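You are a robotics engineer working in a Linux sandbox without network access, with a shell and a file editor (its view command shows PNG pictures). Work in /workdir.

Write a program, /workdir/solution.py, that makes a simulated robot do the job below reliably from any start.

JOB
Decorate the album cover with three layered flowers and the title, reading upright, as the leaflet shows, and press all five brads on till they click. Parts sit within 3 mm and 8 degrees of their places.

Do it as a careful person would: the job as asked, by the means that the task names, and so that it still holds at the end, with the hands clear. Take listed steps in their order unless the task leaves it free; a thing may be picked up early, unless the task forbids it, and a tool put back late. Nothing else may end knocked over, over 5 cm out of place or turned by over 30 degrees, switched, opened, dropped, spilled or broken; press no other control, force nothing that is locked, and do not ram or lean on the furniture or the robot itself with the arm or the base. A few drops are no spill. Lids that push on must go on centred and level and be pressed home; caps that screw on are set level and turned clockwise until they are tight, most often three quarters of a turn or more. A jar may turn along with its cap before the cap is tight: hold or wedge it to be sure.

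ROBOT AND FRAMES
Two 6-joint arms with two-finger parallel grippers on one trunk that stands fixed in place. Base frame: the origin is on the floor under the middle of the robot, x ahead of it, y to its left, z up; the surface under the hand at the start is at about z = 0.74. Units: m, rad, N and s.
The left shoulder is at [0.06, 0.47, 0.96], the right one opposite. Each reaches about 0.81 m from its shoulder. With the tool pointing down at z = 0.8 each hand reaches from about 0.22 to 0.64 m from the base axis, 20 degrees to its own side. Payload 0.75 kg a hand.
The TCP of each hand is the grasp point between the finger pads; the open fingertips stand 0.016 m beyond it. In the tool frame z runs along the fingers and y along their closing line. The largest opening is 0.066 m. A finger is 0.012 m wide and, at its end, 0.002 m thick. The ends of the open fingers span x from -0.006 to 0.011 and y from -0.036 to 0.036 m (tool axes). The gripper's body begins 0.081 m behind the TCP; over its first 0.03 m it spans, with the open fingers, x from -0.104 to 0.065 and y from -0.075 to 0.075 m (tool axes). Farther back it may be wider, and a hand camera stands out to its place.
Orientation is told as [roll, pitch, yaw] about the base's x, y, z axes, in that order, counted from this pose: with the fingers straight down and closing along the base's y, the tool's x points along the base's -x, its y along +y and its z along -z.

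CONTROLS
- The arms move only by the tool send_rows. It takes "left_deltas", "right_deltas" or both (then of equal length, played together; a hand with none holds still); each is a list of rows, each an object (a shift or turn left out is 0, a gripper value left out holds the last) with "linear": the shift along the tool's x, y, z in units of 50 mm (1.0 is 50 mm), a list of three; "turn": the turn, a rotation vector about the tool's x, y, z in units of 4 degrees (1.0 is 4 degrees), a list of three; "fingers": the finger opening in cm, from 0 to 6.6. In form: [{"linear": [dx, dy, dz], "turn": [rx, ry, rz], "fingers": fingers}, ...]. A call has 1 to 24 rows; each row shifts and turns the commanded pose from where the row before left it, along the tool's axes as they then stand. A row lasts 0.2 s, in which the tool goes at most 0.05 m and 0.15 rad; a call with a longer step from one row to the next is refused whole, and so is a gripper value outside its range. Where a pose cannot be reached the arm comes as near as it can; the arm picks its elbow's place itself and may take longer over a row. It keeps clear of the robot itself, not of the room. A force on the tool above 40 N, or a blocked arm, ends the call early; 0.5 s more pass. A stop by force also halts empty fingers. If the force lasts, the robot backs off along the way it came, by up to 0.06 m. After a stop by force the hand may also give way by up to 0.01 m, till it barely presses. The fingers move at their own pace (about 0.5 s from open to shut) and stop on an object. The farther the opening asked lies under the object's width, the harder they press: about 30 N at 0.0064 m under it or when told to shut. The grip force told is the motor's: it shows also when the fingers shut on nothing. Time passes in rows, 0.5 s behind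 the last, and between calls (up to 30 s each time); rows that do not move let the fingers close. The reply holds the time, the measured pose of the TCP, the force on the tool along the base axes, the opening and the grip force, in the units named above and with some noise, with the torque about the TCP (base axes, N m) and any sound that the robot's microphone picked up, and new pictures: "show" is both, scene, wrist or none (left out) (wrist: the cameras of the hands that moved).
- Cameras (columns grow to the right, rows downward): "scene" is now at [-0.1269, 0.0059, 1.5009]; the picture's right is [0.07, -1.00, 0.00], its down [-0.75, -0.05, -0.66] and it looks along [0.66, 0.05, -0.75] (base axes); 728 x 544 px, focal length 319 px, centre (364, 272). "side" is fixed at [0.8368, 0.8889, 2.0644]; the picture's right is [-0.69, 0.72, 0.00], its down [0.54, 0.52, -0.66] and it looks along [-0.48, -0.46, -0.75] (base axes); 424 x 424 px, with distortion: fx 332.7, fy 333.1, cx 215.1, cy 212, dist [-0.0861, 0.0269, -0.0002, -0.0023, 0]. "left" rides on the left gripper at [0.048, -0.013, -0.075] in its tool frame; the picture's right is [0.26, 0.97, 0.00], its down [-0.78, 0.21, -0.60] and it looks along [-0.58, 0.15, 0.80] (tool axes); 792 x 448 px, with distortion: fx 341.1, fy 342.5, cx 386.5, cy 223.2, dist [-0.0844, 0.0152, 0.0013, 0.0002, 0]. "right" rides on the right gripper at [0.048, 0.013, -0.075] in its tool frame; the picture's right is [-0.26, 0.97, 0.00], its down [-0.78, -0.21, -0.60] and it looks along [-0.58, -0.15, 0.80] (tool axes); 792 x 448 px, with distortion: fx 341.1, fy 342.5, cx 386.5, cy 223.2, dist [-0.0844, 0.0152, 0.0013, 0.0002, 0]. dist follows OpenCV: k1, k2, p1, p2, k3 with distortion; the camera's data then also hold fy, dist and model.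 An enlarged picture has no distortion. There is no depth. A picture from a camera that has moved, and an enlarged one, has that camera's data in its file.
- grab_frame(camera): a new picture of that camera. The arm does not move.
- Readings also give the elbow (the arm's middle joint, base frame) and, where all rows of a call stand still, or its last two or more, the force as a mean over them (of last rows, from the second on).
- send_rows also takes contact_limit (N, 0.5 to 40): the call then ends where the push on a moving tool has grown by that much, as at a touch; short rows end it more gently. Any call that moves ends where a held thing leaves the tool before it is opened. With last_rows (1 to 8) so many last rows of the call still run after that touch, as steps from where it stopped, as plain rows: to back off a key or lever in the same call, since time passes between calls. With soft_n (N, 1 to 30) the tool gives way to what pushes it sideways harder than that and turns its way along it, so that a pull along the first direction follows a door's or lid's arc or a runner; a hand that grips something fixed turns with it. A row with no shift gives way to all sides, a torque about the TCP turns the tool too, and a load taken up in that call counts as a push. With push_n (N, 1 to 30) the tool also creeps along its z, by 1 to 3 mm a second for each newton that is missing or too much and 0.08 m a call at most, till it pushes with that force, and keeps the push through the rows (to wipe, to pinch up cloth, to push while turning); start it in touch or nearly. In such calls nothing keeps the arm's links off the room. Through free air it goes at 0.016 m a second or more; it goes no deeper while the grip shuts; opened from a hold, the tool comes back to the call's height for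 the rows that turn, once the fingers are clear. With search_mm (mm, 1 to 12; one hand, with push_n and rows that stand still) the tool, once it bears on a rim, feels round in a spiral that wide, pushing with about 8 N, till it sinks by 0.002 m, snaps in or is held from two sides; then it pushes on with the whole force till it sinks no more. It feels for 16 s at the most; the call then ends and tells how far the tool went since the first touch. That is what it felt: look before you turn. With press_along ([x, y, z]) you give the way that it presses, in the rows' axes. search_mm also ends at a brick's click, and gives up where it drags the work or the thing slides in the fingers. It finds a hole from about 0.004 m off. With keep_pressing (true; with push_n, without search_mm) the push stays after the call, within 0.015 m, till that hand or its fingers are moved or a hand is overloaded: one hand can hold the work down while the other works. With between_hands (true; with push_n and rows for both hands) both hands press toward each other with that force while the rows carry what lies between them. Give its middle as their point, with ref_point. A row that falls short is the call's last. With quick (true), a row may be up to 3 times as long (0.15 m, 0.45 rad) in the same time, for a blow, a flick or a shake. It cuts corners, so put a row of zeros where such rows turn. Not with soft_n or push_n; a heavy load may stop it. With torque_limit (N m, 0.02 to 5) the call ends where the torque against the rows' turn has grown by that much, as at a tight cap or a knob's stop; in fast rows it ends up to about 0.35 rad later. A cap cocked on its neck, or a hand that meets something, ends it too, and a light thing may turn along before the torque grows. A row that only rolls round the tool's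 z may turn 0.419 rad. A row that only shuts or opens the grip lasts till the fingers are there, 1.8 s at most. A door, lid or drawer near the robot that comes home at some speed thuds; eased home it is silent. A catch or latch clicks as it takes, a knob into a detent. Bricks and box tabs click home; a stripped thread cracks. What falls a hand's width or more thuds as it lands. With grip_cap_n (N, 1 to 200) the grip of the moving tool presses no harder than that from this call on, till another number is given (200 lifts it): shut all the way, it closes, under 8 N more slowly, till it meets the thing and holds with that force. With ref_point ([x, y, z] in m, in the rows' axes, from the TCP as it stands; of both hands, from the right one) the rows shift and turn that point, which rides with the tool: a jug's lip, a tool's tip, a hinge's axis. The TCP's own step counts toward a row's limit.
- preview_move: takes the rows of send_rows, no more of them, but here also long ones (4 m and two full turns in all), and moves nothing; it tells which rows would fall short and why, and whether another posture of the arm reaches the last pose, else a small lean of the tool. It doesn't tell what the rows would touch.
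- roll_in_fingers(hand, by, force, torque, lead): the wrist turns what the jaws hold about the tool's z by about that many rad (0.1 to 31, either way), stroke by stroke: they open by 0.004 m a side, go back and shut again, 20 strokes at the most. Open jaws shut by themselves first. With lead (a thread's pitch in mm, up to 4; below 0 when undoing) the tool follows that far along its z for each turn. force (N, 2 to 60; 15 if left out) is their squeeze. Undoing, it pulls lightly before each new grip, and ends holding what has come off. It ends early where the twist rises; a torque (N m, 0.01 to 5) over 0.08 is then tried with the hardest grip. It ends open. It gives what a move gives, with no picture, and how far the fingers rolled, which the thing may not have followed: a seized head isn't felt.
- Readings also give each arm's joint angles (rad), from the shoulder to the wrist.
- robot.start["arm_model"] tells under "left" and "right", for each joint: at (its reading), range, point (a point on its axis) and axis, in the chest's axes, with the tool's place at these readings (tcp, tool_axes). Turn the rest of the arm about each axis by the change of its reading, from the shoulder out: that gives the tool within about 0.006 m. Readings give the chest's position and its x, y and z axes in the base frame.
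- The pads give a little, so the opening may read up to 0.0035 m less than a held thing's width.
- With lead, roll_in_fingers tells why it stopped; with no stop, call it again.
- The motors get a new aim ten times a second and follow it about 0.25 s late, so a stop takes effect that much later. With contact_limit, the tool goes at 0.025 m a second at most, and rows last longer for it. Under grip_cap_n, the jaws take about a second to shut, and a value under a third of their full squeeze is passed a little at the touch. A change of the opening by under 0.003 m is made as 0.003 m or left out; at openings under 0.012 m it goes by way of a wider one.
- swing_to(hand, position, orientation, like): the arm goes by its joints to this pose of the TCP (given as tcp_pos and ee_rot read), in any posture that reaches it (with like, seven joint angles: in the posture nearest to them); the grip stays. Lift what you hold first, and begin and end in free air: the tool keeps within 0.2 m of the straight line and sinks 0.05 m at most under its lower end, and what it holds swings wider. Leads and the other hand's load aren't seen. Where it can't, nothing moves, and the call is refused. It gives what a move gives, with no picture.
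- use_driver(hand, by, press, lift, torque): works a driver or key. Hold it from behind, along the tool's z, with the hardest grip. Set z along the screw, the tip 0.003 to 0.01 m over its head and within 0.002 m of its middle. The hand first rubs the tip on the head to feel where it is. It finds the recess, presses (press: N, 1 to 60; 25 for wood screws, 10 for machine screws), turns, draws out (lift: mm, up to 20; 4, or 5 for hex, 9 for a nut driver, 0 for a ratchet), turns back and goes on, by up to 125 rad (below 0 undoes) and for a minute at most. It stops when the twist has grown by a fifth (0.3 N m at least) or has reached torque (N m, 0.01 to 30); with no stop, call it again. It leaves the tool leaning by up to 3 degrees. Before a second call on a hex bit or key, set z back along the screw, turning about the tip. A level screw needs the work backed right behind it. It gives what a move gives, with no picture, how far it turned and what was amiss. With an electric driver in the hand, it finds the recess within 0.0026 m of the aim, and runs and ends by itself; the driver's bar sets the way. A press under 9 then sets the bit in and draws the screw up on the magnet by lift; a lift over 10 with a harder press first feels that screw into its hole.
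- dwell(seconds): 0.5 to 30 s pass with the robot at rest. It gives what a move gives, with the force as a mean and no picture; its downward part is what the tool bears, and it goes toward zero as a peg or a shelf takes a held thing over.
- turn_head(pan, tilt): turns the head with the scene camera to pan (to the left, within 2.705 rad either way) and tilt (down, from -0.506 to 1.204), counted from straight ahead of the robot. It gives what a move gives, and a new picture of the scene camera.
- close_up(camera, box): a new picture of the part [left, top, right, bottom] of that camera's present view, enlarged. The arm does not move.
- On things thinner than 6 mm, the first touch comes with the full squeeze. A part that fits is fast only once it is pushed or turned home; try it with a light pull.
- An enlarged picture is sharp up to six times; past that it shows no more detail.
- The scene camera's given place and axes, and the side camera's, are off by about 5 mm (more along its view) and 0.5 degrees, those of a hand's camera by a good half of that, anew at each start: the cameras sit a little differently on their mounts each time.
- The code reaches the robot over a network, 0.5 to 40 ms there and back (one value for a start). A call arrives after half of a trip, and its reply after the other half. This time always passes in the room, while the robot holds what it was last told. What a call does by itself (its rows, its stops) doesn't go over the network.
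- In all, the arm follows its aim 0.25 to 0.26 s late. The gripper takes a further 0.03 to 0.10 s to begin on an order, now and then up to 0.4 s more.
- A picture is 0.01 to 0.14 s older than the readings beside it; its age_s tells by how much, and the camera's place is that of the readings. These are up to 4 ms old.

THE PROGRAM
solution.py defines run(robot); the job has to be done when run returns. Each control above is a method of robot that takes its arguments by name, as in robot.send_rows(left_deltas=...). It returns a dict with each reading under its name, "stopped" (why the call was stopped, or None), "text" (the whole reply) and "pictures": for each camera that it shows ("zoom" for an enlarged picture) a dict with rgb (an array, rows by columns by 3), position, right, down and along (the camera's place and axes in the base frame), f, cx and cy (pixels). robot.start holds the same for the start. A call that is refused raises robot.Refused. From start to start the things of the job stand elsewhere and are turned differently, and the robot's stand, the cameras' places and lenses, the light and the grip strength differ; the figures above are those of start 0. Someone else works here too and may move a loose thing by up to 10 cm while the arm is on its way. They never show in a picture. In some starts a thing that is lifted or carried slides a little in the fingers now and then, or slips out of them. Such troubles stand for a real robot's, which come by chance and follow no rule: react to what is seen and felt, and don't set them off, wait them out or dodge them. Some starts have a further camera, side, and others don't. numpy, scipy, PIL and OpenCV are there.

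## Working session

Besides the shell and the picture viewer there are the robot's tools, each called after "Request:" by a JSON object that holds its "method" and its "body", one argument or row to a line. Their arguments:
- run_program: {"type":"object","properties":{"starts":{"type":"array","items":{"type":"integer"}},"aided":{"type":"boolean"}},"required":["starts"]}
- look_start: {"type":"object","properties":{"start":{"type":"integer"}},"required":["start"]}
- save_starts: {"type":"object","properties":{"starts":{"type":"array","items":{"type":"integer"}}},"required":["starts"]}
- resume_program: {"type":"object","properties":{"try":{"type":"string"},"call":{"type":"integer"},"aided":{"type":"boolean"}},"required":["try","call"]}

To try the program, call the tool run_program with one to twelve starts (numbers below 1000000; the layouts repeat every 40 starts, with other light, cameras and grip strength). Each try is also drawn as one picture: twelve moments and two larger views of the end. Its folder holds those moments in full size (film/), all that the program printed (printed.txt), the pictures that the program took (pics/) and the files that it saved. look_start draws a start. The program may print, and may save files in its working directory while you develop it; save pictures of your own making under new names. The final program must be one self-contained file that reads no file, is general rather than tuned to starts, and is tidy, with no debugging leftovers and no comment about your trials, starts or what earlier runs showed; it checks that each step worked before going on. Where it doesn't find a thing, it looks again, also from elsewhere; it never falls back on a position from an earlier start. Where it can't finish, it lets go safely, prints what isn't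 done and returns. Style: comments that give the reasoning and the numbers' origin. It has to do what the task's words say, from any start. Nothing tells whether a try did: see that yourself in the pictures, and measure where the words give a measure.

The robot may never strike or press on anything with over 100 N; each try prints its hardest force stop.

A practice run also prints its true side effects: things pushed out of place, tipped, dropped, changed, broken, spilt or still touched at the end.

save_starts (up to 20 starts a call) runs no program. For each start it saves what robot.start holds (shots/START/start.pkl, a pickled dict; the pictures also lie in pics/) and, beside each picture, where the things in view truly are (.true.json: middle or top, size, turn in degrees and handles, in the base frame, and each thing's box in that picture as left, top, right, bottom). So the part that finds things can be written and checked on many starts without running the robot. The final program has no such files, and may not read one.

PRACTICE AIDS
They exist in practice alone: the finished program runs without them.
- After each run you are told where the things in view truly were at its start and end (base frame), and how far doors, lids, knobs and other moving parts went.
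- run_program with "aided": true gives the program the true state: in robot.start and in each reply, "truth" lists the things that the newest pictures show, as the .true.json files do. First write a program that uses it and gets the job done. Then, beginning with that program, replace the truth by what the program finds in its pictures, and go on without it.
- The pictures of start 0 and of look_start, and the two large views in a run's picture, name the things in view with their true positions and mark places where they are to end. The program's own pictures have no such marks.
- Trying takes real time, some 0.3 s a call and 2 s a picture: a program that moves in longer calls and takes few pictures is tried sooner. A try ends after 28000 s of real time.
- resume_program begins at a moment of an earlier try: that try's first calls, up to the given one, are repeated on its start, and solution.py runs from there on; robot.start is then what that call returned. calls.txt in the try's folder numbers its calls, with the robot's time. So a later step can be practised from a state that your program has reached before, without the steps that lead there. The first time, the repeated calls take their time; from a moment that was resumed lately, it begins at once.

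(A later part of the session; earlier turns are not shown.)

```bash
cd /workdir; wc -l src/*.py; cat src/f_job.py
```

```text
  111 src/a_geometry.py
  299 src/b_arm.py
  192 src/c_view.py
  425 src/d_parts.py
  214 src/e_plan.py
  499 src/f_job.py
 1740 total


# ---------------------------------------------------------------------------------------------
# The job
# ---------------------------------------------------------------------------------------------

# From the leaflet: about where each flower's post is, and its colours from the bottom up.
FLOWERS = [((90, 45), ("yellow", "orange", "white")),
           ((95, -55), ("red", "pink", "yellow")),
           ((-15, 58), ("white", "brown", "teal"))]
TITLE_POSTS = [(-10, -8), (-10, -82)]
FLOWER_TIP, TITLE_TIP = 22.0, 12.0
# The higher a layer lies on the post, the less room is left for the fingertips under it.
LAYERS = {"large": Rosette(26.0, 8, (25.24, 1.03, 0.25, -0.23), grip_depth=5.5),
          "medium": Rosette(19.7, 7, (19.30, 0.79, 0, -0.14), grip_depth=5.0),
          "small": Rosette(14.1, 6, (13.80, 0.55, -0.13), grip_depth=4.5)}


# The middles of the head camera's enlarged pictures, each 210 by 260.
TILES = list(itertools.product((-70, 110), (230, 0, -230)))
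# What the head camera cannot see is most likely right behind the board's far edge.
BLIND_SPOT = shift(BOARD_HALF[X], -200, 0)


def try_in_turn(step, *choices):
    """Try a step with one choice of arguments after the other, until it works."""
    for arguments in choices[:-1]:
        try:
            return step(*arguments)
        except Trouble as trouble:
            print(f"Looking again: {trouble}.")
    return step(*choices[-1])


class Job:
    def __init__(self, robot):
        self.robot = robot
        self.arms = [Arm(robot, hand) for hand in ("left", "right")]
        self.board = self.map = self.overview = None
        self.parts, self.posts = [], []

    # ----- Looking -----

    def zoom(self, points):
        """An enlarged picture of the head camera that holds these points."""
        pixels, size = self.overview.project(points), self.overview.size
        half = (np.ptp(pixels, axis=0) / size).max() * size / 2
        middle = np.clip((pixels.min(0) + pixels.max(0)) / 2, half, size - half)
        box = np.r_[middle - half, middle + half].round().astype(int).tolist()
        return View(self.robot.close_up(camera="scene", box=box)["pictures"]["zoom"], self.overview.pose)

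    def tiles(self):
        """The whole board and its rim, enlarged, with the arms out of the way."""
        for arm in self.arms:
            arm.park()
        return [self.zoom(np.array(list(itertools.product((x - 105, x + 105), (y - 130, y + 130), [0]))))
                for x, y in TILES]

    def map_board(self, pan, tilt):
        """Find the board, its marks, the posts and the parts, with the head turned like this."""
        for arm in self.arms:
            arm.park()
        picture = self.robot.turn_head(pan=pan, tilt=tilt)["pictures"]["scene"]
        rough = find_board(picture)
        if rough is None:
            raise Trouble("the album cover is not to be seen")
        self.overview = View(picture, inv(rough) @ told_pose(picture))
        views = self.tiles()
        self.map = BoardMap(views)
        self.overview.pose = views[0].pose
        seen = told_pose(picture) @ inv(self.overview.pose)
        self.board = shift(*seen[:2, 3], TABLE_HEIGHT + BOARD_THICKNESS) @ turn(Z, yaw_of(seen))
        for arm in self.arms:
            arm.board = self.board
        self.list_parts(views)
        self.survey(views)

    def find_post(self, views, near, tip):
        foot = Part("post", Disc(5.65), "cream", shift(*near, COVER_TOP), tip)
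        view = min(views, key=lambda view: view.off_centre(foot.place[:3, 3]))
        found = foot.sightings(view, near, 15, [COVER_TOP])
        if not found:
            raise Trouble("a post is not where the leaflet shows it")
        self.posts.append(Block(found[0][0], 0, 0, 2.5, tip))
        return found[0][0]

    def list_parts(self, views):
        """The parts in the leaflet's order: layer by layer, then the title, then the brads."""
        self.parts, self.posts = [], []
        posts = [self.find_post(views, near, FLOWER_TIP) for near, _ in FLOWERS]
        for layer, (size, shape) in enumerate(LAYERS.items()):
            for post, (_, colours) in zip(posts, FLOWERS):
                self.parts.append(Part(f"{size} {colours[layer]} rosette", shape, colours[layer],
                                       post @ shift(0, 0, (layer + 0.5) * shape.height), FLOWER_TIP))
        left, right = (self.find_post(views, near, TITLE_TIP) for near in TITLE_POSTS)
        along = (left - right)[:3, 3]
        place = (left + right) / 2 @ turn(Z, np.arctan2(-along[X], along[Y])) @ shift(0, 0, Title.height / 2)
        self.parts.append(Part("title", Title(), "cream", place, TITLE_TIP))
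        seats = ([(post @ shift(0, 0, len(LAYERS) * Rosette.height), FLOWER_TIP) for post in posts]
                 + [(post @ shift(0, 0, Title.height), TITLE_TIP) for post in (left, right)])
        brad = Brad()
        for number, (seat, tip) in enumerate(seats, 1):
            self.parts.append(Part(f"brad {number}", brad, "copper", seat @ shift(0, 0, Brad.height / 2), tip))

    def is_new(self, shape, pose):
        """Whether a find is a loose part, and neither a finished one nor an empty stand."""
        if isinstance(shape, Brad) and norm(pose[:2, 3] - STANDS, axis=1).min() < 9:
            return False
        return not any(part.done and part.shape is shape and apart(part.place, pose) < 10 for part in self.parts)

    def survey(self, views):
        """Find the parts that are still loose in the head camera's pictures."""
        for shape, kin in itertools.groupby([part for part in self.parts if not part.done], lambda part: part.shape):
            kin = list(kin)
            finds = [find for part in (kin[:1] if isinstance(shape, Brad) else kin)
                     for view, middle in zip(views, TILES)
                     for find in part.sightings(view, middle, 140, [6], 8 if isinstance(shape, Brad) else 2)]
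            taken = [part.place for part in self.parts if part.done and part.shape is shape]
            finds = [(pose, quality, view) for pose, quality, view in distinct(finds) if self.is_new(shape, pose)
                     and all(apart(view.slid(pose, place[Z, 3]), place) > 8 for place in taken)]
            # Parts of one shape share out the finds by colour, which keeps orange and brown apart.
            gaps = np.array([[part.off_colour(view, pose) - 0.02 * quality + 1e-4 * rank for pose, quality, view in finds]
                             for rank, part in enumerate(kin)])
            for part in kin:
                part.known = False
            for row, column in zip(*linear_sum_assignment(np.minimum(gaps, 0.09))):
                if gaps[row, column] < 0.09:
                    pose, _, view = finds[column]
                    kin[row].seen_at(view, pose)
        NOTE('survey', parts=[(p.name, p.pose if p.known else None, p.place) for p in self.parts], pics=[v.index for v in views], pose=views[0].pose, B=self.board)

    def look(self, arm, **options):
        """A picture from the hand at rest, matched to the map; the arm learns from it where it is."""
        arm.send([arm.aim], show="wrist", **options)
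        view = View(arm.reply["pictures"][arm.hand], arm.tool @ arm.mount)
        first = not arm.calibration.sightings
        Fingers(arm.width).hide(view, arm.pose)
        try:
            self.map.register([view], 45 if first else 11)
            before = arm.pose  # dev
            arm.sighted(view.pose)
            NOTE('look', hand=arm.hand, index=view.index, jump=(arm.pose - before)[:3, 3], cam=view.pose)
            arm.grey = view.grey
        except Trouble:
            NOTE('blind', hand=arm.hand, index=view.index)
            if first:
                raise
            view.pose, view.grey = arm.tool @ arm.mount, arm.grey   # off the map the readings must do
        return view

    def clear_way_for(self, arm):
        for other in self.arms:
            if other is not arm:
                other.park()

    def look_from_above(self, arm, spot, height):
        self.clear_way_for(arm)
        outward = arm.outward(spot)
        # For a far spot the hand leans more, which takes it farther and turns its camera outward.
        tilt = np.interp(norm(outward), (650, 750), (30, 46))
        distance = min(norm(outward), 550 + 216 * np.sin(np.radians(tilt)))
        toe = spot - outward * (1 - distance / norm(outward))
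        self.lift(arm)
        arm.travel(shift(*toe, height) @ attitude(arm.facing(spot), tilt), fingers=Arm.WIDEST)
        return self.look(arm)

    def nearest_arm(self, spot):
        return min(self.arms, key=lambda arm: norm(arm.outward(spot)))

    def calibrate(self, arm, x):
        """The first sightings, over the ferns, which unlike the grid don't repeat."""
        views = [self.look_from_above(arm, spot, height)
                 for spot, height in (((x, -50 * arm.chain.sign), 80), ((60 - x, 0), 55))]
        toe, quality = max((measure_toe(view, arm) for view in views), key=lambda fit: fit[1])
        NOTE('toe', hand=arm.hand, toe=toe, quality=quality)
        if quality < 0.5:
            raise Trouble(f"the {arm.hand} hand's fingertips are not seen")
        arm.toe = toe
        # The camera tells the fingertips' distance only roughly; a light touch on the board tells
        # it well. They touch about 1 mm before the corners that the pictures show.
        spot = free_spots(Brad(), [arm], self.blocks(None))[0] + (0, 0, 1)
        touch = shift(*spot) @ attitude(arm.facing(spot[:2]), 30)
        arm.travel(at_height(touch, HOVER), fingers=Brad.width)
        self.set_down(arm, touch)
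        view = self.look(arm)
        NOTE('touch', hand=arm.hand, miss=arm.pose[Z, 3] - spot[Z], force=arm.reply[arm.hand + '_force'])
        if abs(arm.pose[Z, 3] - spot[Z]) < 7:
            arm.toe = inv(arm.tool) @ view.slid(arm.pose, spot[Z])
        self.lift(arm)

    def locate(self, part, view, around, reach):
        """Look for the part near a pose, in a hand's picture. Tells whether it is there."""
        others = [other.pose for other in self.parts
                  if other is not part and other.shape is part.shape and other.known]
        levels = {around[Z, 3] - half_height(part.shape, around), ground(around), ground(shift(20, 0, 0) @ around)}
        finds = [find for find in part.sightings(view, around[:2, 3], reach, levels, 4)
                 if self.is_new(part.shape, find[0]) and all(apart(find[0], other) > 8 for other in others)]
        if not finds and around is part.pose:       # glare, or a ground of like colour, may hide its own
            pose, quality = part.examine(view, around, expected=True)
            finds = [(pose, quality, view)] * int(quality > 0.55)
        part.known = False
        if finds:
            pose, quality = part.fit(view, finds[0][0])
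            sized, better = part.fit(view, pose, rise=3)
            hangs = part.shape.period and better > quality and sized[Z, 3] > pose[Z, 3] + 2.5
            part.seen_at(view, sized if hangs else pose)
            NOTE('found', name=part.name, pic=view.index, cam=view.pose, pose=part.pose, quality=quality, lean=float(np.degrees(np.arccos(min(1, pose[Z, Z])))), free=(sized, better))
        else:  # dev
            NOTE('missing', name=part.name, pic=view.index, cam=view.pose, pose=around)
        return part.known

    def find(self, part):
        """Look for a lost part: where it last was, then with the head, then all over with the hands."""
        last = BLIND_SPOT if part.pose is None else part.pose
        if self.locate(part, self.look_from_above(self.nearest_arm(last[:2, 3]), last[:2, 3], HOVER), last, 35):
            return True
        views = self.tiles()
        self.map.register(views, 5)
        self.survey(views)
        spots = np.array(list(itertools.product((150, 10, -130), (-330, -200, -70, 70, 200, 330))))
        for spot in sorted(spots, key=lambda spot: norm(spot - last[:2, 3])):
            if not part.known:
                view = self.look_from_above(self.nearest_arm(spot), spot, 80)
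                any(self.locate(part, view, shift(x, y, part.shape.height / 2), 38)
                    for x, y, _ in lattice(view.pose[:3, 3], 70, 70).reshape(-1, 3))
        return part.known

    # ----- Handling -----

    def blocks(self, moved):
        return fixtures(self.board) + self.posts + [
            Block(shift(*part.pose[:3, 3]) @ turn(Z, yaw_of(part.pose)), *part.shape.footprint,
                  part.pose[Z, 3] + half_height(part.shape, part.pose))
            for part in self.parts if part is not moved and part.known]

    def choose_brad(self, part):
        """The brads are all alike: give this post the one that is easiest to bring there."""
        def cost(brad):
            start = Station(brad.shape, brad.pose, self.arms, self.blocks(brad))
            return best_move(start, end, self.arms).cost, start.least_cost

        end = last_station(part, self.arms, self.blocks(None))
        loose = [brad for brad in self.parts if brad.shape is part.shape and brad.known and not brad.done]
        best = min(loose, key=cost, default=part)
        part.pose, part.known, best.pose, best.known = best.pose, best.known, part.pose, part.known

    def approach(self, part, plan):
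        """Plan a move and bring the hand over the part. Gives that move, and the grip as the toe's
        pose in the part's frame."""
        for _ in range(4):
            planned = part.pose
            move = plan(part, self.arms, self.blocks(part))
            if np.isinf(move.cost):
                raise Trouble(f"no hand gets at the {part.name}")
            NOTE('move', name=part.name, cost=move.cost, hand=move.arm.hand, take=move.take, put=move.put)
            arm, hover = move.arm, at_height(move.take, HOVER)
            self.clear_way_for(arm)
            if camera_below(hover):
                view = self.look_from_above(arm, planned[:2, 3], HOVER)
            else:
                arm.travel(hover, fingers=part.shape.width + 16)
                view = self.look(arm)
            if not self.locate(part, view, planned, 35):
                break
            change = twist(inv(planned) @ part.pose)
            if norm(change[:3]) < 3 and norm(change[3:]) < 0.15:
                if camera_below(hover):         # it looks far ahead, and needs the board in its view
                    arm.travel(shift(-65, 0, 0) @ hover)
                    self.look(arm)
                    arm.line(hover)
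                return move, inv(planned) @ move.take
        raise Trouble(f"the {part.name} is no longer where it was seen")

    def pick(self, arm, part, grip):
        """Take hold of the part under the hand."""
        take = part.pose @ grip
        up = part.pose[:3, Z] if part.shape.period else np.eye(3)[Z]
        clear = part.pose[Z, 3] + half_height(part.shape, part.pose) + 10 - take[Z, 3]
        arm.line(shift(*clear * up) @ take, fingers=part.shape.width + 8)
        arm.settle(shift(*(clear - 3) * up) @ take, across=2, height=5)
        arm.line(shift(*2 * up) @ take, step=3)
        arm.settle(take, across=0.9, height=0.9, patience=4)
        before = arm.pose
        view = self.look(arm, fingers=0, grip_cap_n=part.shape.squeeze)
        pose, quality = part.fit(view, shift(0, 0, max(0, arm.pose[Z, 3] - before[Z, 3])) @ part.pose)
        NOTE('gripped', name=part.name, pic=view.index, cam=view.pose, pose=pose, quality=quality, free=part.fit(view, pose, rise=3), before=before, toe=arm.pose, take=take, width=arm.width)
        if not part.held_at(arm.width):
            raise Trouble(f"the fingers have missed the {part.name}")
        arm.load = inv(arm.pose) @ pose

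    def lift(self, arm):
        if arm.pose[Z, 3] < HOVER - 10:
            arm.sink(-6)
            arm.line(at_height(arm.pose, HOVER))

    def measure_load(self, arm, part):
        """Find the part in the fingers anew: it may have slid."""
        view = self.look(arm)
        expected = arm.carried
        rise = 0 if isinstance(part.shape, Brad) else 3
        pose, quality = part.fit(view, expected, rise=rise)
        if quality < 0.6:
            fits = [part.fit(view, rough @ turn(Z, angle), rise=rise) for angle in (0, -0.2, 0.2)
                    for rough in search(view, part.shape, part.colour, [expected, shift(0, 0, -rise) @ expected], 12, 1)]
            pose, quality = max([(pose, quality)] + fits, key=lambda fit: fit[1])
        NOTE('held', name=part.name, pic=view.index, cam=view.pose, pose=pose, quality=quality, free=part.fit(view, pose, rise=3), change=twist(inv(expected) @ pose)[[0, 1, 2, 5]] * (1, 1, 1, 57.3), width=arm.width, place=part.place)
        if quality < 0.4 or not part.held_at(arm.width):
            raise Trouble(f"the {part.name} does not sit in the fingers as it should")
        arm.load = inv(arm.pose) @ pose

    def thread(self, arm, part):
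        """Lower the held part's hole over the post's tip."""
        half = part.shape.height / 2
        on_tip = part.tip + half
        self.measure_load(arm, part)
        arm.line(at_height(part.goal(arm.carried), on_tip + 8) @ inv(arm.load), step=6)
        for _ in range(5):
            self.measure_load(arm, part)
            entry = at_height(part.goal(arm.carried), on_tip - 0.3) @ inv(arm.load)
            if not arm.reaches(entry):
                break
            # The title has to meet two posts at once, so it may hardly be turned.
            arm.settle(entry, across=0.55, height=2.2, angle=0.012 if isinstance(part.shape, Title) else 0.03,
                       point=apply(arm.load, (0, 0, -half)), above=4)
            above = arm.carried  # dev
            arm.sink(arm.carried[Z, 3] - on_tip + 5)
            if arm.carried[Z, 3] > on_tip - 2:
                arm.sink(6)
            NOTE('sunk', name=part.name, above=above, pose=arm.carried, place=part.place, tip=on_tip)
            self.measure_load(arm, part)
            if part.threaded(arm.carried) > 1.5 and apart(arm.carried, part.place) < 1.8:
                return
            arm.sink(-6)
        raise Trouble(f"the {part.name} does not go onto its post")

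    def lay_down(self, arm, part, level):
        """Lead a threaded part down toward this level, but keep the fingertips off the layer below."""
        goal = at_height(part.goal(arm.carried) @ inv(arm.load), level - part.shape.height / 2 + 2.5)
        if goal[Z, 3] < arm.pose[Z, 3] - 1.5:
            arm.line(goal, step=2)

    def set_down(self, arm, goal):
        """Lower the hand until its load, or a fingertip, rests lightly on the board."""
        arm.line(shift(0, 0, 8) @ goal, step=8)
        for _ in range(6):
            height = arm.pose[Z, 3]
            arm.sink(6)
            if height - arm.pose[Z, 3] < 1.5 and arm.pose[Z, 3] < goal[Z, 3] + 8:
                return

    def let_go(self, arm, part):
        # The arm eases off first, or it would jump and spin the part. That may lift it a little,
        # which a part that is only just threaded cannot afford.
        if arm.load is None or not 0 < part.threaded(arm.carried) < 4:
            arm.follow([arm.q])
        arm.load = None
        arm.send([arm.aim], fingers=arm.width + 10)
        self.lift(arm)

    def carry(self, part, move, grip):
        """Bring a part to its place or to a spot on the way there, and look at the result."""
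        arm = move.arm
        target = frame((move.put @ inv(grip))[:3, :3], move.station.pose[:3, 3])
        self.pick(arm, part, grip)
        if part.on_post():
            # It only has to be turned. The hand aims low, for under a brad it would lift the cover.
            goal = shift(*arm.carried[:3, 3]) @ turn(Z, yaw_of(target)) @ inv(arm.load)
            arm.line(at_height(goal, move.take[Z, 3] - 2))
        else:
            self.lift(arm)
            arm.travel(at_height(target @ inv(arm.load), HOVER))
            if move.station.final:
                self.thread(arm, part)
                self.lay_down(arm, part, target[Z, 3])
            else:
                self.set_down(arm, target @ inv(arm.load))
        self.let_go(arm, part)
        part.pose = part.goal(target) if move.station.final else move.station.pose
        if camera_below(move.put):
            view = self.look_from_above(arm, target[:2, 3], HOVER)
        else:
            view = self.look(arm)
        self.locate(part, view, part.pose, 25)

    def press_home(self, part):
        """Push on the head of a brad with both fingertips, harder and harder, till it clicks.

        In a grip it would slide between the fingers first. Push fits take 6 to 24 N.
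        """
        move, grip = self.approach(part, best_touch)
        if not part.on_post():
            return
        # A loose brad stands 2 mm higher than a fast one, and the push draws the toe back by 1 mm.
        arm, head = move.arm, shift(0, 0, 2) @ part.pose @ grip
        toe = head @ shift(1, 0, 0)
        arm.line(shift(0, 0, 7) @ toe, step=6, fingers=PRESSING_GAP)
        arm.settle(toe, across=0.8, height=2.2, angle=0.05, above=3.5)
        arm.sink(arm.pose[Z, 3] - toe[Z, 3] + 4)
        for force in range(6, 31, 4):
            if not self.clicked():
                arm.press(head, range(force - 3, force + 1))
                NOTE('press', force=force, clicks=arm.clicks, read=arm.reply[arm.hand + '_force'], pose=arm.pose, place=part.place)
            drift = turn(Z, -yaw_of(head)) @ (arm.pose - head)
            if norm(drift[:2, 3] / (3.3, 5)) > 1:
                break                   # so far off its middle, the brad only tips and jams
        self.lift(arm)
        if not self.clicked():
            raise Trouble(f"the {part.name} does not click")

    def clicked(self):
        """Whether a brad has clicked since the last one that was finished."""
        return any(arm.clicks for arm in self.arms)

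    def free_hands(self, part):
        """After a mishap: put what is still in the fingers on a free spot, and get clear."""
        for arm in self.arms:
            if arm.load is not None:
                part.pose = arm.carried
                arm.send([arm.aim] * 8)         # time for empty fingers to shut
                if arm.width > 2 and part.threaded(part.pose) <= 0:
                    self.lift(arm)
                    spot = free_spots(part.shape, [arm], self.blocks(part))[0]
                    heading = arm.facing(spot[:2]) + 180 * camera_below(arm.pose)
                    toe = shift(*spot) @ attitude(heading, np.degrees(np.arcsin(arm.pose[Z, X])))
                    arm.travel(at_height(toe, HOVER))
                    part.pose = at_height(toe @ arm.load, spot[Z] + half_height(part.shape, part.pose))
                    self.set_down(arm, part.pose @ inv(arm.load))
            if arm.load is not None or arm.pose[Z, 3] < HOVER - 10:
                self.let_go(arm, part)

    def install(self, part):
        """Bring a part to its place; after each mishap it is looked for afresh."""
        fastens = isinstance(part.shape, Brad)
        if fastens:
            self.choose_brad(part)
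        for arm in self.arms:
            arm.clicks = 0
        for _ in range(14):
            try:
                self.free_hands(part)
                if not part.known and not self.find(part):
                    break
                if fastens and part.on_post():
                    self.press_home(part)
                elif not part.in_place():
                    self.carry(part, *self.approach(part, next_move))
            except Trouble as trouble:
                print(f"Looking again: {trouble}.")
                NOTE('trouble', text=str(trouble))
                part.known = False
            part.done = self.clicked() if fastens else part.in_place()
            if part.done:
                break
        self.free_hands(part)
        if not part.done:
            raise Trouble(f"the {part.name} could not be put in its place")
        part.pose, part.known = part.place, True

    def inspect(self):
        """A jolt of the cover can turn a rosette, even under its brad. Gives those that are askew."""
        for post in self.posts[:len(FLOWERS)]:
            spot = post.pose[:2, 3]
            view = self.look_from_above(self.nearest_arm(spot), spot, HOVER)
            for part in self.parts:
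                if isinstance(part.shape, Rosette) and apart(part.place, post.pose) < 1:
                    pose, quality = part.examine(view, part.place, expected=True)
                    NOTE('inspected', name=part.name, pic=view.index, cam=view.pose, pose=pose, quality=quality)
                    if quality > 0.4:
                        part.seen_at(view, part.place @ turn(Z, yaw_of(pose)))
                        part.done = part.in_place()
        return [part for part in self.parts if not part.done]

    def work(self):
        try_in_turn(self.map_board, (0, 0.9), (0.3, 0.85), (-0.3, 0.85), (0, 0.7))
        for arm in reversed(self.arms):
            try_in_turn(self.calibrate, (arm, -10), (arm, 20), (arm, 50))
        unfinished = self.parts
        for _ in range(4):
            for part in unfinished:
                self.install(part)
            unfinished = try_in_turn(self.inspect, (), ())
            if not unfinished:
                return
        raise Trouble("a rosette does not stay straight")


def run(robot):
    job = Job(robot)
    try:
        job.work()
    except Trouble as trouble:
        print(f"Stopped: {trouble}.")
        print("Not done:", ", ".join(part.name for part in job.parts if not part.done) or "everything")
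    for arm in job.arms:
        try:
            arm.park()
        except Trouble as trouble:
            print(f"Not parked: {trouble}.")
    job.tiles()  # dev
```

```bash
cd /workdir; cat src/d_parts.py
```

```text
# ---------------------------------------------------------------------------------------------
# Finding things by their outlines
# ---------------------------------------------------------------------------------------------

# Red, green and blue as multiples of the board's grey, which takes out light and colour cast.
COLOURS = {"white": (1.73, 1.68, 1.69), "yellow": (1.74, 1.40, 0.15), "red": (1.31, 0.37, 0.34),
           "pink": (1.73, 1.18, 1.37), "orange": (1.71, 0.87, 0.26), "brown": (1.21, 0.80, 0.49),
           "teal": (0.37, 0.83, 0.86), "cream": (1.76, 1.64, 1.46), "copper": (0.56, 0.31, 0.13),
           "black": (0.25, 0.25, 0.25)}


def colour_gap(view, colours, name, darkest=0.3):
    """How far these colours are from the named one, in the shade or light that suits best."""
    shades = np.geomspace(0.15, 3.2, 30) if name == "copper" else np.geomspace(darkest, 1.25, 20)
    light = (shades[:, None] * view.grey * COLOURS[name]) ** 2
    # What one channel has too much of spills into the others.
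    light += 0.15 * np.maximum(light.max(1, keepdims=True) - view.ceiling ** 2, 0)
    tones = np.sqrt(np.minimum(np.sqrt(light), view.ceiling) + 20, dtype=np.float32)
    seen = np.sqrt(colours + 20)
    squares = ((seen ** 2).sum(-1, keepdims=True) - 2 * seen @ tones.T) / (tones ** 2).sum(1) + 1
    return np.sqrt(np.maximum(squares.min(-1), 0))


def loop(points, slack=1.0):
    """A closed curve as rows of point, direction and slack (how inexact the edge is, 1 at best)."""
    return np.c_[points, np.roll(points, -1, 0) - np.roll(points, 1, 0), np.full(len(points), slack)]


def strokes(ends, spacing):
    """Straight edges, in the same form."""
    rows = []
    for start, end in ends:
        count = 1 + int(norm(end - start) / spacing)
        rows += [np.r_[start + (end - start) * (k + 0.5) / count, end - start, 1] for k in range(count)]
    return np.array(rows)


def silhouette(view, pose, corners, spacing):
    """The outline of a convex body as this camera sees it."""
    hull = corners[cv2.convexHull(np.float32(view.project(apply(pose, corners))), returnPoints=False)[:, 0]]
    return strokes(zip(hull, np.roll(hull, -1, 0)), spacing)


class Shape:
    """What the pictures and the hand need to know about a thing.

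    For the pictures: its `outline`, its `inner` edges, where its colour shows (`skin`), the
    `attitudes` to search for and the `period` of the yaw at which it looks the same (0: round).
    For the hand: its `width` between the fingers, the headings at which they may take it (`grips`),
    how far under its middle they may reach (`grip_depth`) and how hard they `squeeze`.
    """

    height, period, inner, attitudes = 0.0, 0, np.zeros((0, 7)), [np.eye(4)]

    def forms(self):
        return [self]


class Rosette(Shape):
    """A paper flower with a hub; at yaw 0 a petal points to the right, as in the leaflet."""

    height, squeeze = 5.0, 10           # paper: a light grip
    grips = np.arange(6, 360, 12)
    inner = np.r_[loop(ring(6.18, 2.5, 20)), loop(ring(2.53, 2.5, 20))]     # hub and hole

    def __init__(self, radius, petals, waves, grip_depth):
        """`waves` is the rim's distance from the middle, as a cosine series over one petal."""
        self.radius, self.petals, self.grip_depth = radius, petals, grip_depth
        self.period = 2 * np.pi / petals
        self.width = 1.9 * radius
        self.footprint = (0, 0, radius)
        self.skin = np.r_[ring(0.6 * radius, 1, 12), ring(0.8 * radius, 1, 12)]
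        rim = ring(1, 0, 12 * petals)
        phase = petals * np.arctan2(rim[:, X], -rim[:, Y])
        rim *= sum(wave * np.cos(k * phase) for k, wave in enumerate(waves))[:, None]
        self.rim = loop(rim, 2.0)       # no two petals are quite alike

    def outline(self, view, pose):
        return self.rim


class Title(Shape):
    """The title plate; at yaw 0 it reads upright."""

    height, width, radius, period = 4.0, 32.0, 50.0, np.pi
    grip_depth, squeeze = 2.5, 6        # it is soft
    grips = np.array([90, 270])
    attitudes = turn(Z, np.radians(np.arange(-90, 90, 5)))
    footprint = (16, 47, 0)
    skin = np.array(list(itertools.product((-12, 12), range(-42, 43, 12), [2])))

    def __init__(self, squash=1.0):
        self.corners = np.array(list(itertools.product((-15.9, 15.9), (-46.9, 46.9), (-2, 2)))) * (squash, 1, 1)
        self.inner = np.vstack([loop(ring(2.75, 2, 20) * (squash, 1, 1) + (0, y, 0)) for y in (-37, 37)])

    def forms(self):
        """A grip makes it narrower, and it takes a while to spring back."""
        return [Title(squash) for squash in (1, 0.975, 0.95, 0.925)]

    def outline(self, view, pose):
        return silhouette(view, pose, self.corners, 3)

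    @staticmethod
    def uprightness(view, pose):
        """Above 0 if the word reads upright in this pose: only tall letters stand out of its line."""
        points = lattice((0, 0, 2), (11, 24), 0.3)
        light = view.colours(apply(pose, points))[..., 1]
        ink = light < 0.75 * cv2.dilate(light, np.ones((9, 9), np.uint8))
        heights = points[ink & view.shows(apply(pose, points))][:, X]
        if len(heights) < 300:
            return 0.0
        return (((heights - heights.mean()) / heights.std()) ** 3).mean()


class Brad(Shape):
    """A copper cap, chamfered on top, with the hole for the post in its flat underside."""

    height, width, radius, period = 10.0, 14.0, 7.0, 0
    grip_depth, squeeze = 2.8, 25
    grips = np.arange(0, 360, 5)
    attitudes = [np.eye(4), turn(Y, np.pi), *turn(Z, np.arange(12) * np.pi / 6) @ turn(Y, -np.pi / 2)]
    footprint = (0, 0, 7)
    skin = np.r_[ring(4, 4, 8), ring(5.5, 1, 12)]

    def __init__(self, radius=6.9):
        self.corners = np.r_[ring(radius, -4.8), ring(radius, 1.5), ring(radius - 1.5, 4.8)]

    def forms(self):
        """Its blurred edge makes it look smaller on a light ground and larger on a dark one."""
        return [Brad(6.75), Brad(7.05)]

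    def outline(self, view, pose):
        return silhouette(view, pose, self.corners, 1)

    @staticmethod
    def shows_hole(view, pose):
        """Whether its upper end is darkest within the hole's circle; the head is so toward its rim."""
        shades = [view.colours(pose[:3, 3] + ring(radius, 5)).mean(1) + 10 for radius in (1.2, 1.7, 2.2, 3.2)]
        return np.percentile(np.min(shades[:3], 0), 5) < 0.96 * np.percentile(shades[3], 5)


class Disc(Shape):
    """A flat circle: the foot of a post."""

    def __init__(self, radius):
        self.radius = radius
        self.skin = ring(0.75 * radius, 0, 12)

    def outline(self, view, pose):
        return loop(ring(self.radius, 0, 40))


class Fingers(Shape):
    """The two fingers at an opening, in the toe's frame, as measured in hand pictures."""

    def __init__(self, opening):
        self.opening = opening
        self.radius = opening / 2 + 20
        self.skin = np.array([self.section(side, back).mean(0) for side in (-1, 1) for back in (6, 12, 18)])

    def section(self, side, back):
        """A finger's corners so far behind its end: inner lower, inner upper, outer upper, outer lower."""
        inner, outer = self.opening / 2 - 0.15 + 0.104 * back, self.opening / 2 + 1.4 + 0.45 * back
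        lower, upper = -0.375 * back, 10 + 0.2 * back
        return np.array([(lower, inner, back), (upper, inner, back),
                         (upper, outer, back), (lower, outer, back)]) * (1, side, -1)

    def outline(self, view, pose):
        ends = []
        for side in (-1, 1):
            end, behind = self.section(side, 0), self.section(side, 16)
            ends += [(end[0], end[1]), (end[0], behind[0]), (end[2], behind[2])]
        return strokes(ends, 0.7)

    def hide(self, view, toe):
        """Mark the pixels that the fingers cover, and a little more for their blurred edges."""
        for side in (-1, 1):
            corners = apply(toe, np.r_[self.section(side, 0), self.section(side, 70)])
            hull = cv2.convexHull(np.int32(view.project(corners).round()))
            cv2.fillConvexPoly(view.free, hull, 0)
            cv2.polylines(view.free, [hull], True, 0, 5)


def distinct(finds):
    """Of finds (pose, merit, ...) that lie together only the best, and the best of all first."""
    kept = []
    for find in sorted(finds, key=lambda find: -find[1])[:300]:
        if all(apart(find[0], other[0]) > 8 for other in kept):
            kept.append(find)
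    return kept


def search(view, shape, colour, trials, reach, count=3):
    """Likely poses: each trial pose is slid level, up to `reach`, over edges and colour that suit."""
    spacing = 0.6 if shape.radius < 10 or reach < 20 else 1.0
    border = int(shape.radius / spacing) + 12
    camera, found, layers = view.pose[:3, 3], [], {}
    for trial in trials:
        middle = trial[:3, 3]
        if tuple(middle) not in layers:
            points = lattice(middle, reach + border * spacing, spacing)
            colours, shown = cv2.GaussianBlur(view.colours(points), (0, 0), 0.6), view.shows(points)
            dx, dy = np.gradient(np.log(colours + 15), axis=(0, 1))
            # An edge's direction as a doubled angle, so that light-dark and dark-light count
            # alike; its strength levels off, so that no single hard edge decides.
            gain = shown / ((dx * dx + dy * dy).sum(-1) + 0.005)
            edges = [cv2.GaussianBlur(np.float32(layer.sum(-1) * gain), (0, 0), 1)
                     for layer in (dx * dx - dy * dy, 2 * dx * dy)]
            # White is told from the grey board by its brightness, except in the hand's shadow.
            darkest = 0.72 if colour in ("white", "cream") and not view.near else 0.3
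            likeness = np.exp(-(colour_gap(view, colours, colour, darkest) / 0.08) ** 2)
            layers[tuple(middle)] = points, *edges, np.float32(np.where(shown, likeness, 0.5))
        points, straight, slanted, likeness = layers[tuple(middle)]

        def on_plane(local):
            rays = apply(trial, local) - camera
            return (camera + rays * (middle - camera)[Z] / rays[:, Z:] - middle)[:, :2] / spacing

        def mean_over(layer, local, weights):
            kernel = np.zeros((2 * border + 1,) * 2, np.float32)
            cells = np.clip(on_plane(local).round().astype(int) + border, 0, 2 * border)
            np.add.at(kernel, tuple(cells.T), weights / len(local))
            return cv2.matchTemplate(layer, kernel, cv2.TM_CCORR)

        outline, along, _ = np.hsplit(shape.outline(view, trial), [3, 6])
        direction = on_plane(outline + 0.01 * along) - on_plane(outline)
        doubled = 2 * np.arctan2(direction[:, X], -direction[:, Y])
        score = ((mean_over(straight, outline, np.cos(doubled)) + mean_over(slanted, outline, np.sin(doubled)))
                 * mean_over(likeness, shape.skin, 1))
        peaks = (score == cv2.dilate(score, np.ones((11, 11), np.uint8))) & (score > max(0.03, score.max() / 4))
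        found += [(frame(trial[:3, :3], points[i + border, j + border]), score[i, j])
                  for i, j in np.argwhere(peaks)]
    return [pose for pose, _ in distinct(found)[:count]]


def nearest_edges(view, pose, edges, reach):
    """For each point of an outline: the sharpest edge within `reach` mm across it.

    Gives that edge's pixel, the outline's normal in pixels per mm, and whether there is an edge.
    """
    points = apply(pose, edges[:, :3])
    pixels = view.project(points)
    normals = (view.project(apply(pose, edges[:, :3] + 0.01 * edges[:, 3:6])) - pixels)[:, ::-1] * (1, -1)
    normals /= norm(normals, axis=1, keepdims=True) + 1e-12
    scale = view.focal[0] / apply(inv(view.pose), pose[:3, 3])[Z]
    within = np.maximum(reach * scale * edges[:, 6:], 1.5)
    half = np.ceil(2 * within.max()) + 5
    steps = np.arange(-half, half + 1) / 2
    profile = view.at(pixels[:, None] + steps[:, None] * normals[:, None])
    slope = gaussian_filter1d(profile, 1.4, axis=1, order=1) / (profile.mean(1, keepdims=True) + 15)
    # A change of hue counts for more than one of brightness, which a shadow makes too.
    strength = norm(slope - 0.6 * slope.mean(-1, keepdims=True), axis=-1)
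    best = (strength * (abs(steps) <= within)).argmax(1)
    before, peak, after = (strength[np.arange(len(best)), best + k] for k in (-1, 0, 1))
    sharp = (peak > np.maximum(before, after)) & (peak > 0.009)
    offset = steps[best] + sharp * (before - after) / (4 * (before - 2 * peak + after) - 1e-12)
    return pixels + offset[:, None] * normals, normals / scale, sharp & view.shows(points)


def refine(view, shape, pose, spread, reaches=(1.5, 0.9, 0.6)):
    """Fit the shape's outline to the picture. Gives the pose and the share of it that is met."""
    def misses(trial):
        gaps = (view.project(apply(trial, edges[:, :3])) - pixels) * normals / edges[:, 6:]
        return gaps.sum(1, keepdims=True)[sharp]

    for reach in reaches:
        edges = np.r_[shape.outline(view, pose), shape.inner]
        pixels, normals, sharp = nearest_edges(view, pose, edges, reach)
        if sharp.sum() < 10:
            return pose, 0.0
        for scale in (reach / 2, reach / 3, reach / 4):
            pose = fit_pose(pose, misses, scale, spread)
    shown = view.shows(apply(pose, edges[:, :3])).sum()
    return pose, np.exp(-(misses(pose) / 0.4) ** 2).sum() / max(shown, 0.55 * len(edges))


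def coloured_share(view, shape, colour, pose):
    """The share of the outline that has this colour on its inside and another on its outside."""
    rim = view.project(apply(pose, shape.outline(view, pose)[:, :3]))
    outward = rim - view.project(pose[:3, 3])
    outward *= 3 / norm(outward, axis=1, keepdims=True)
    shown = view.at(rim - outward, view.free) * view.at(rim + outward, view.free) > 0
    inside, outside = view.at(rim - 1.5 * outward), view.at(rim + outward)
    gap_in, gap_out = colour_gap(view, np.array([inside, outside]), colour)
    differs = (gap_out > gap_in + 0.04) | (inside.sum(1) > 1.06 * outside.sum(1))
    return (shown & differs & (gap_in < 0.12)).sum() / max(shown.sum(), 0.5 * len(rim))


def measure_toe(view, arm):
    """Where the fingertips are relative to the TCP, as seen from the camera's nominal mount."""
    view.pose = arm.mount
    view.free[:] = 1
    fingers = Fingers(arm.width)
    trials = [shift(-0.55 * depth, 0, 16 + depth) for depth in range(-9, 10, 3)]   # along the view
    fits = [refine(view, fingers, pose, [2, 2, 2, 0, 0, 0])
            for trial in trials for pose in search(view, fingers, "black", [trial], 12, 1)]
    return max(fits, key=lambda fit: fit[1], default=(None, 0.0))


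def ground(pose):
    """Height of the cover, the board or the table, whichever is uppermost there."""
    if abs(pose[:2, 3] - COVER_MIDDLE).max() < COVER_HALF:
        return COVER_TOP
    return 0.0 if (abs(pose[:2, 3]) < BOARD_HALF + 1).all() else -BOARD_THICKNESS


def overturned(pose):
    """0 for a part that is upright, 1 on its side and 2 on its head."""
    return int(round(1 - pose[Z, Z]))


def half_height(shape, pose):
    return shape.radius if overturned(pose) == 1 else shape.height / 2


class Part:
    """One thing to put on the cover: what it looks like, where it is and where it belongs."""

    def __init__(self, name, shape, colour, place, tip):
        self.name, self.shape, self.colour = name, shape, colour
        self.place = place              # poses are those of a part's middle
        self.tip = tip                  # the height of its post
        self.pose = None                # where it was last seen
        self.known = False              # whether it should still be there
        self.done = False

    def fit(self, view, pose, expected=True, rise=0, lean=0):
        """The part's exact pose near this one, and how well it is met.

        Where it is `expected` the outline tells; elsewhere the colour has to suit as well. With
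        `rise` its height is fitted too, by its size, and with `lean` its slope.
        """
        spread = [2, 2, rise, lean, lean, 0.1 if self.shape.period or overturned(pose) == 1 else 0]
        pose, quality, form = max(((*refine(view, form, pose, spread), form) for form in self.shape.forms()),
                                  key=lambda fit: fit[1])
        if not expected:
            quality *= (self.off_colour(view, pose) < 0.1) * coloured_share(view, form, self.colour, pose)
        return pose, quality

    def off_colour(self, view, pose):
        skin = apply(pose, self.shape.skin)
        colours = view.colours(skin)[view.shows(skin)]
        return np.median(colour_gap(view, colours, self.colour)) if len(colours) > 4 else 1.0

    def resting(self, view, pose):
        """The pose moved along the line of sight until the part rests on what is there."""
        half = half_height(self.shape, pose)
        supports = [(self.place[Z, 3] - half, [self.place[:2, 3]], 3.5)]
        if isinstance(self.shape, Rosette):
            supports.append((STAND_TOP, STANDS, 3))
        if isinstance(self.shape, Title):
            supports.append((TITLE_REST_TOP, [TITLE_REST], 15))
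        for level, spots, within in supports:
            there = view.slid(pose, level + half)
            if norm(there[:2, 3] - spots, axis=1).min() < within:
                return there
        return next(view.slid(pose, level + half) for level in (COVER_TOP, 0, -BOARD_THICKNESS)
                    if ground(view.slid(pose, level + half)) >= level)

    def examine(self, view, rough, expected=False):
        """The best fit at a rough find, among the ways in which such a part can lie."""
        if isinstance(self.shape, Rosette):
            trials = [rough @ turn(Z, share * self.shape.period) for share in (0, 1 / 3, -1 / 3)]
        elif isinstance(self.shape, Brad):
            trials = [shift(*rough[:3, 3]) @ attitude for attitude in self.shape.attitudes]
        else:
            trials = [rough]
        fits = [self.fit(view, self.resting(view, trial), expected) for trial in trials]
        if isinstance(self.shape, Brad):
            if not view.near:           # from afar it is a few pixels: the hand will see how it lies
                return fits[0][0], max(quality for _, quality in fits)
            NOTE('brad', q=np.round([fits[0][1], fits[1][1], max(f[1] for f in fits[2:]), Brad.shows_hole(view, fits[1][0])], 2), at=fits[0][0][:3, 3].round(), index=view.index)
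            del fits[0 if Brad.shows_hole(view, fits[1][0]) else 1]     # from above, both are round
        pose, quality = max(fits, key=lambda fit: fit[1] - 0.05 * (overturned(fit[0]) == 1))
        if self.shape.period and 0.1 < quality < 0.65:
            # A flat part that fits so badly may have fallen, and lean on something.
            trials = [nudged(view.slid(pose, ground(pose) + 2 + 20 * slope), np.r_[0, 0, 0, slope * axis])
                      for slope in (0.25, 0.5) for axis in ring(1, 0, 8)]
            leaning = max((self.fit(view, trial, False, 3, 0.1) for trial in trials), key=lambda fit: fit[1])
            if leaning[1] > max(quality, self.fit(view, pose, False, 3)[1]) + 0.15:
                return leaning
        return pose, quality

    def seen_at(self, view, pose):
        """Keep a find. Of the poses with the same outline, take the one nearest to the last known
        yaw, unless the title's word says otherwise."""
        if self.shape.period:
            away = yaw_of(pose) - (0 if self.pose is None else yaw_of(self.pose))
            pose = pose @ turn(Z, wrapped(away, self.shape.period) - away)
        if isinstance(self.shape, Title) and Title.uprightness(view, pose) < -0.25:
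            pose = pose @ turn(Z, np.pi)
        self.pose, self.known = pose, True

    def goal(self, pose):
        """Where to bring it from this pose: a brad may stay turned as it is, a rosette by whole petals."""
        away = yaw_of(pose) - yaw_of(self.place)
        if isinstance(self.shape, Rosette):
            away -= wrapped(away, self.shape.period)
        return self.place if isinstance(self.shape, Title) else self.place @ turn(Z, away)

    def sightings(self, view, around, reach, levels, count=2):
        """Such parts within `reach` of a spot, lying at about one of these levels; the best first."""
        trials = [shift(*around[:2], level + self.shape.height / 2) @ attitude
                  for level in levels for attitude in self.shape.attitudes]
        finds = [self.examine(view, rough) for rough in search(view, self.shape, self.colour, trials, reach, count)]
        return distinct([(pose, quality, view) for pose, quality in finds if quality > 0.5])

    def threaded(self, pose):
        """How deep the post is in the part's hole; 0 or less if it is not."""
        return (apart(pose, self.place) < 3) * (self.tip + self.shape.height / 2 - pose[Z, 3])

    def on_post(self):
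        return (self.known and self.pose[Z, Z] > np.cos(np.radians(6))
                and apart(self.pose, self.place) < 2.2 and abs(self.pose[Z, 3] - self.place[Z, 3]) < 2)

    def in_place(self):
        """Well within the 3 mm and 8 degrees that are asked for."""
        return self.on_post() and abs(wrapped(yaw_of(self.pose) - yaw_of(self.goal(self.pose)))) < np.radians(5)

    def held_at(self, opening):
        """Whether fingers that have shut this far are on the part; the pads give by up to 3.5 mm."""
        least = Brad.height if isinstance(self.shape, Brad) else self.shape.width
        return least - 3.5 < opening < 1.06 * self.shape.width + 1
```

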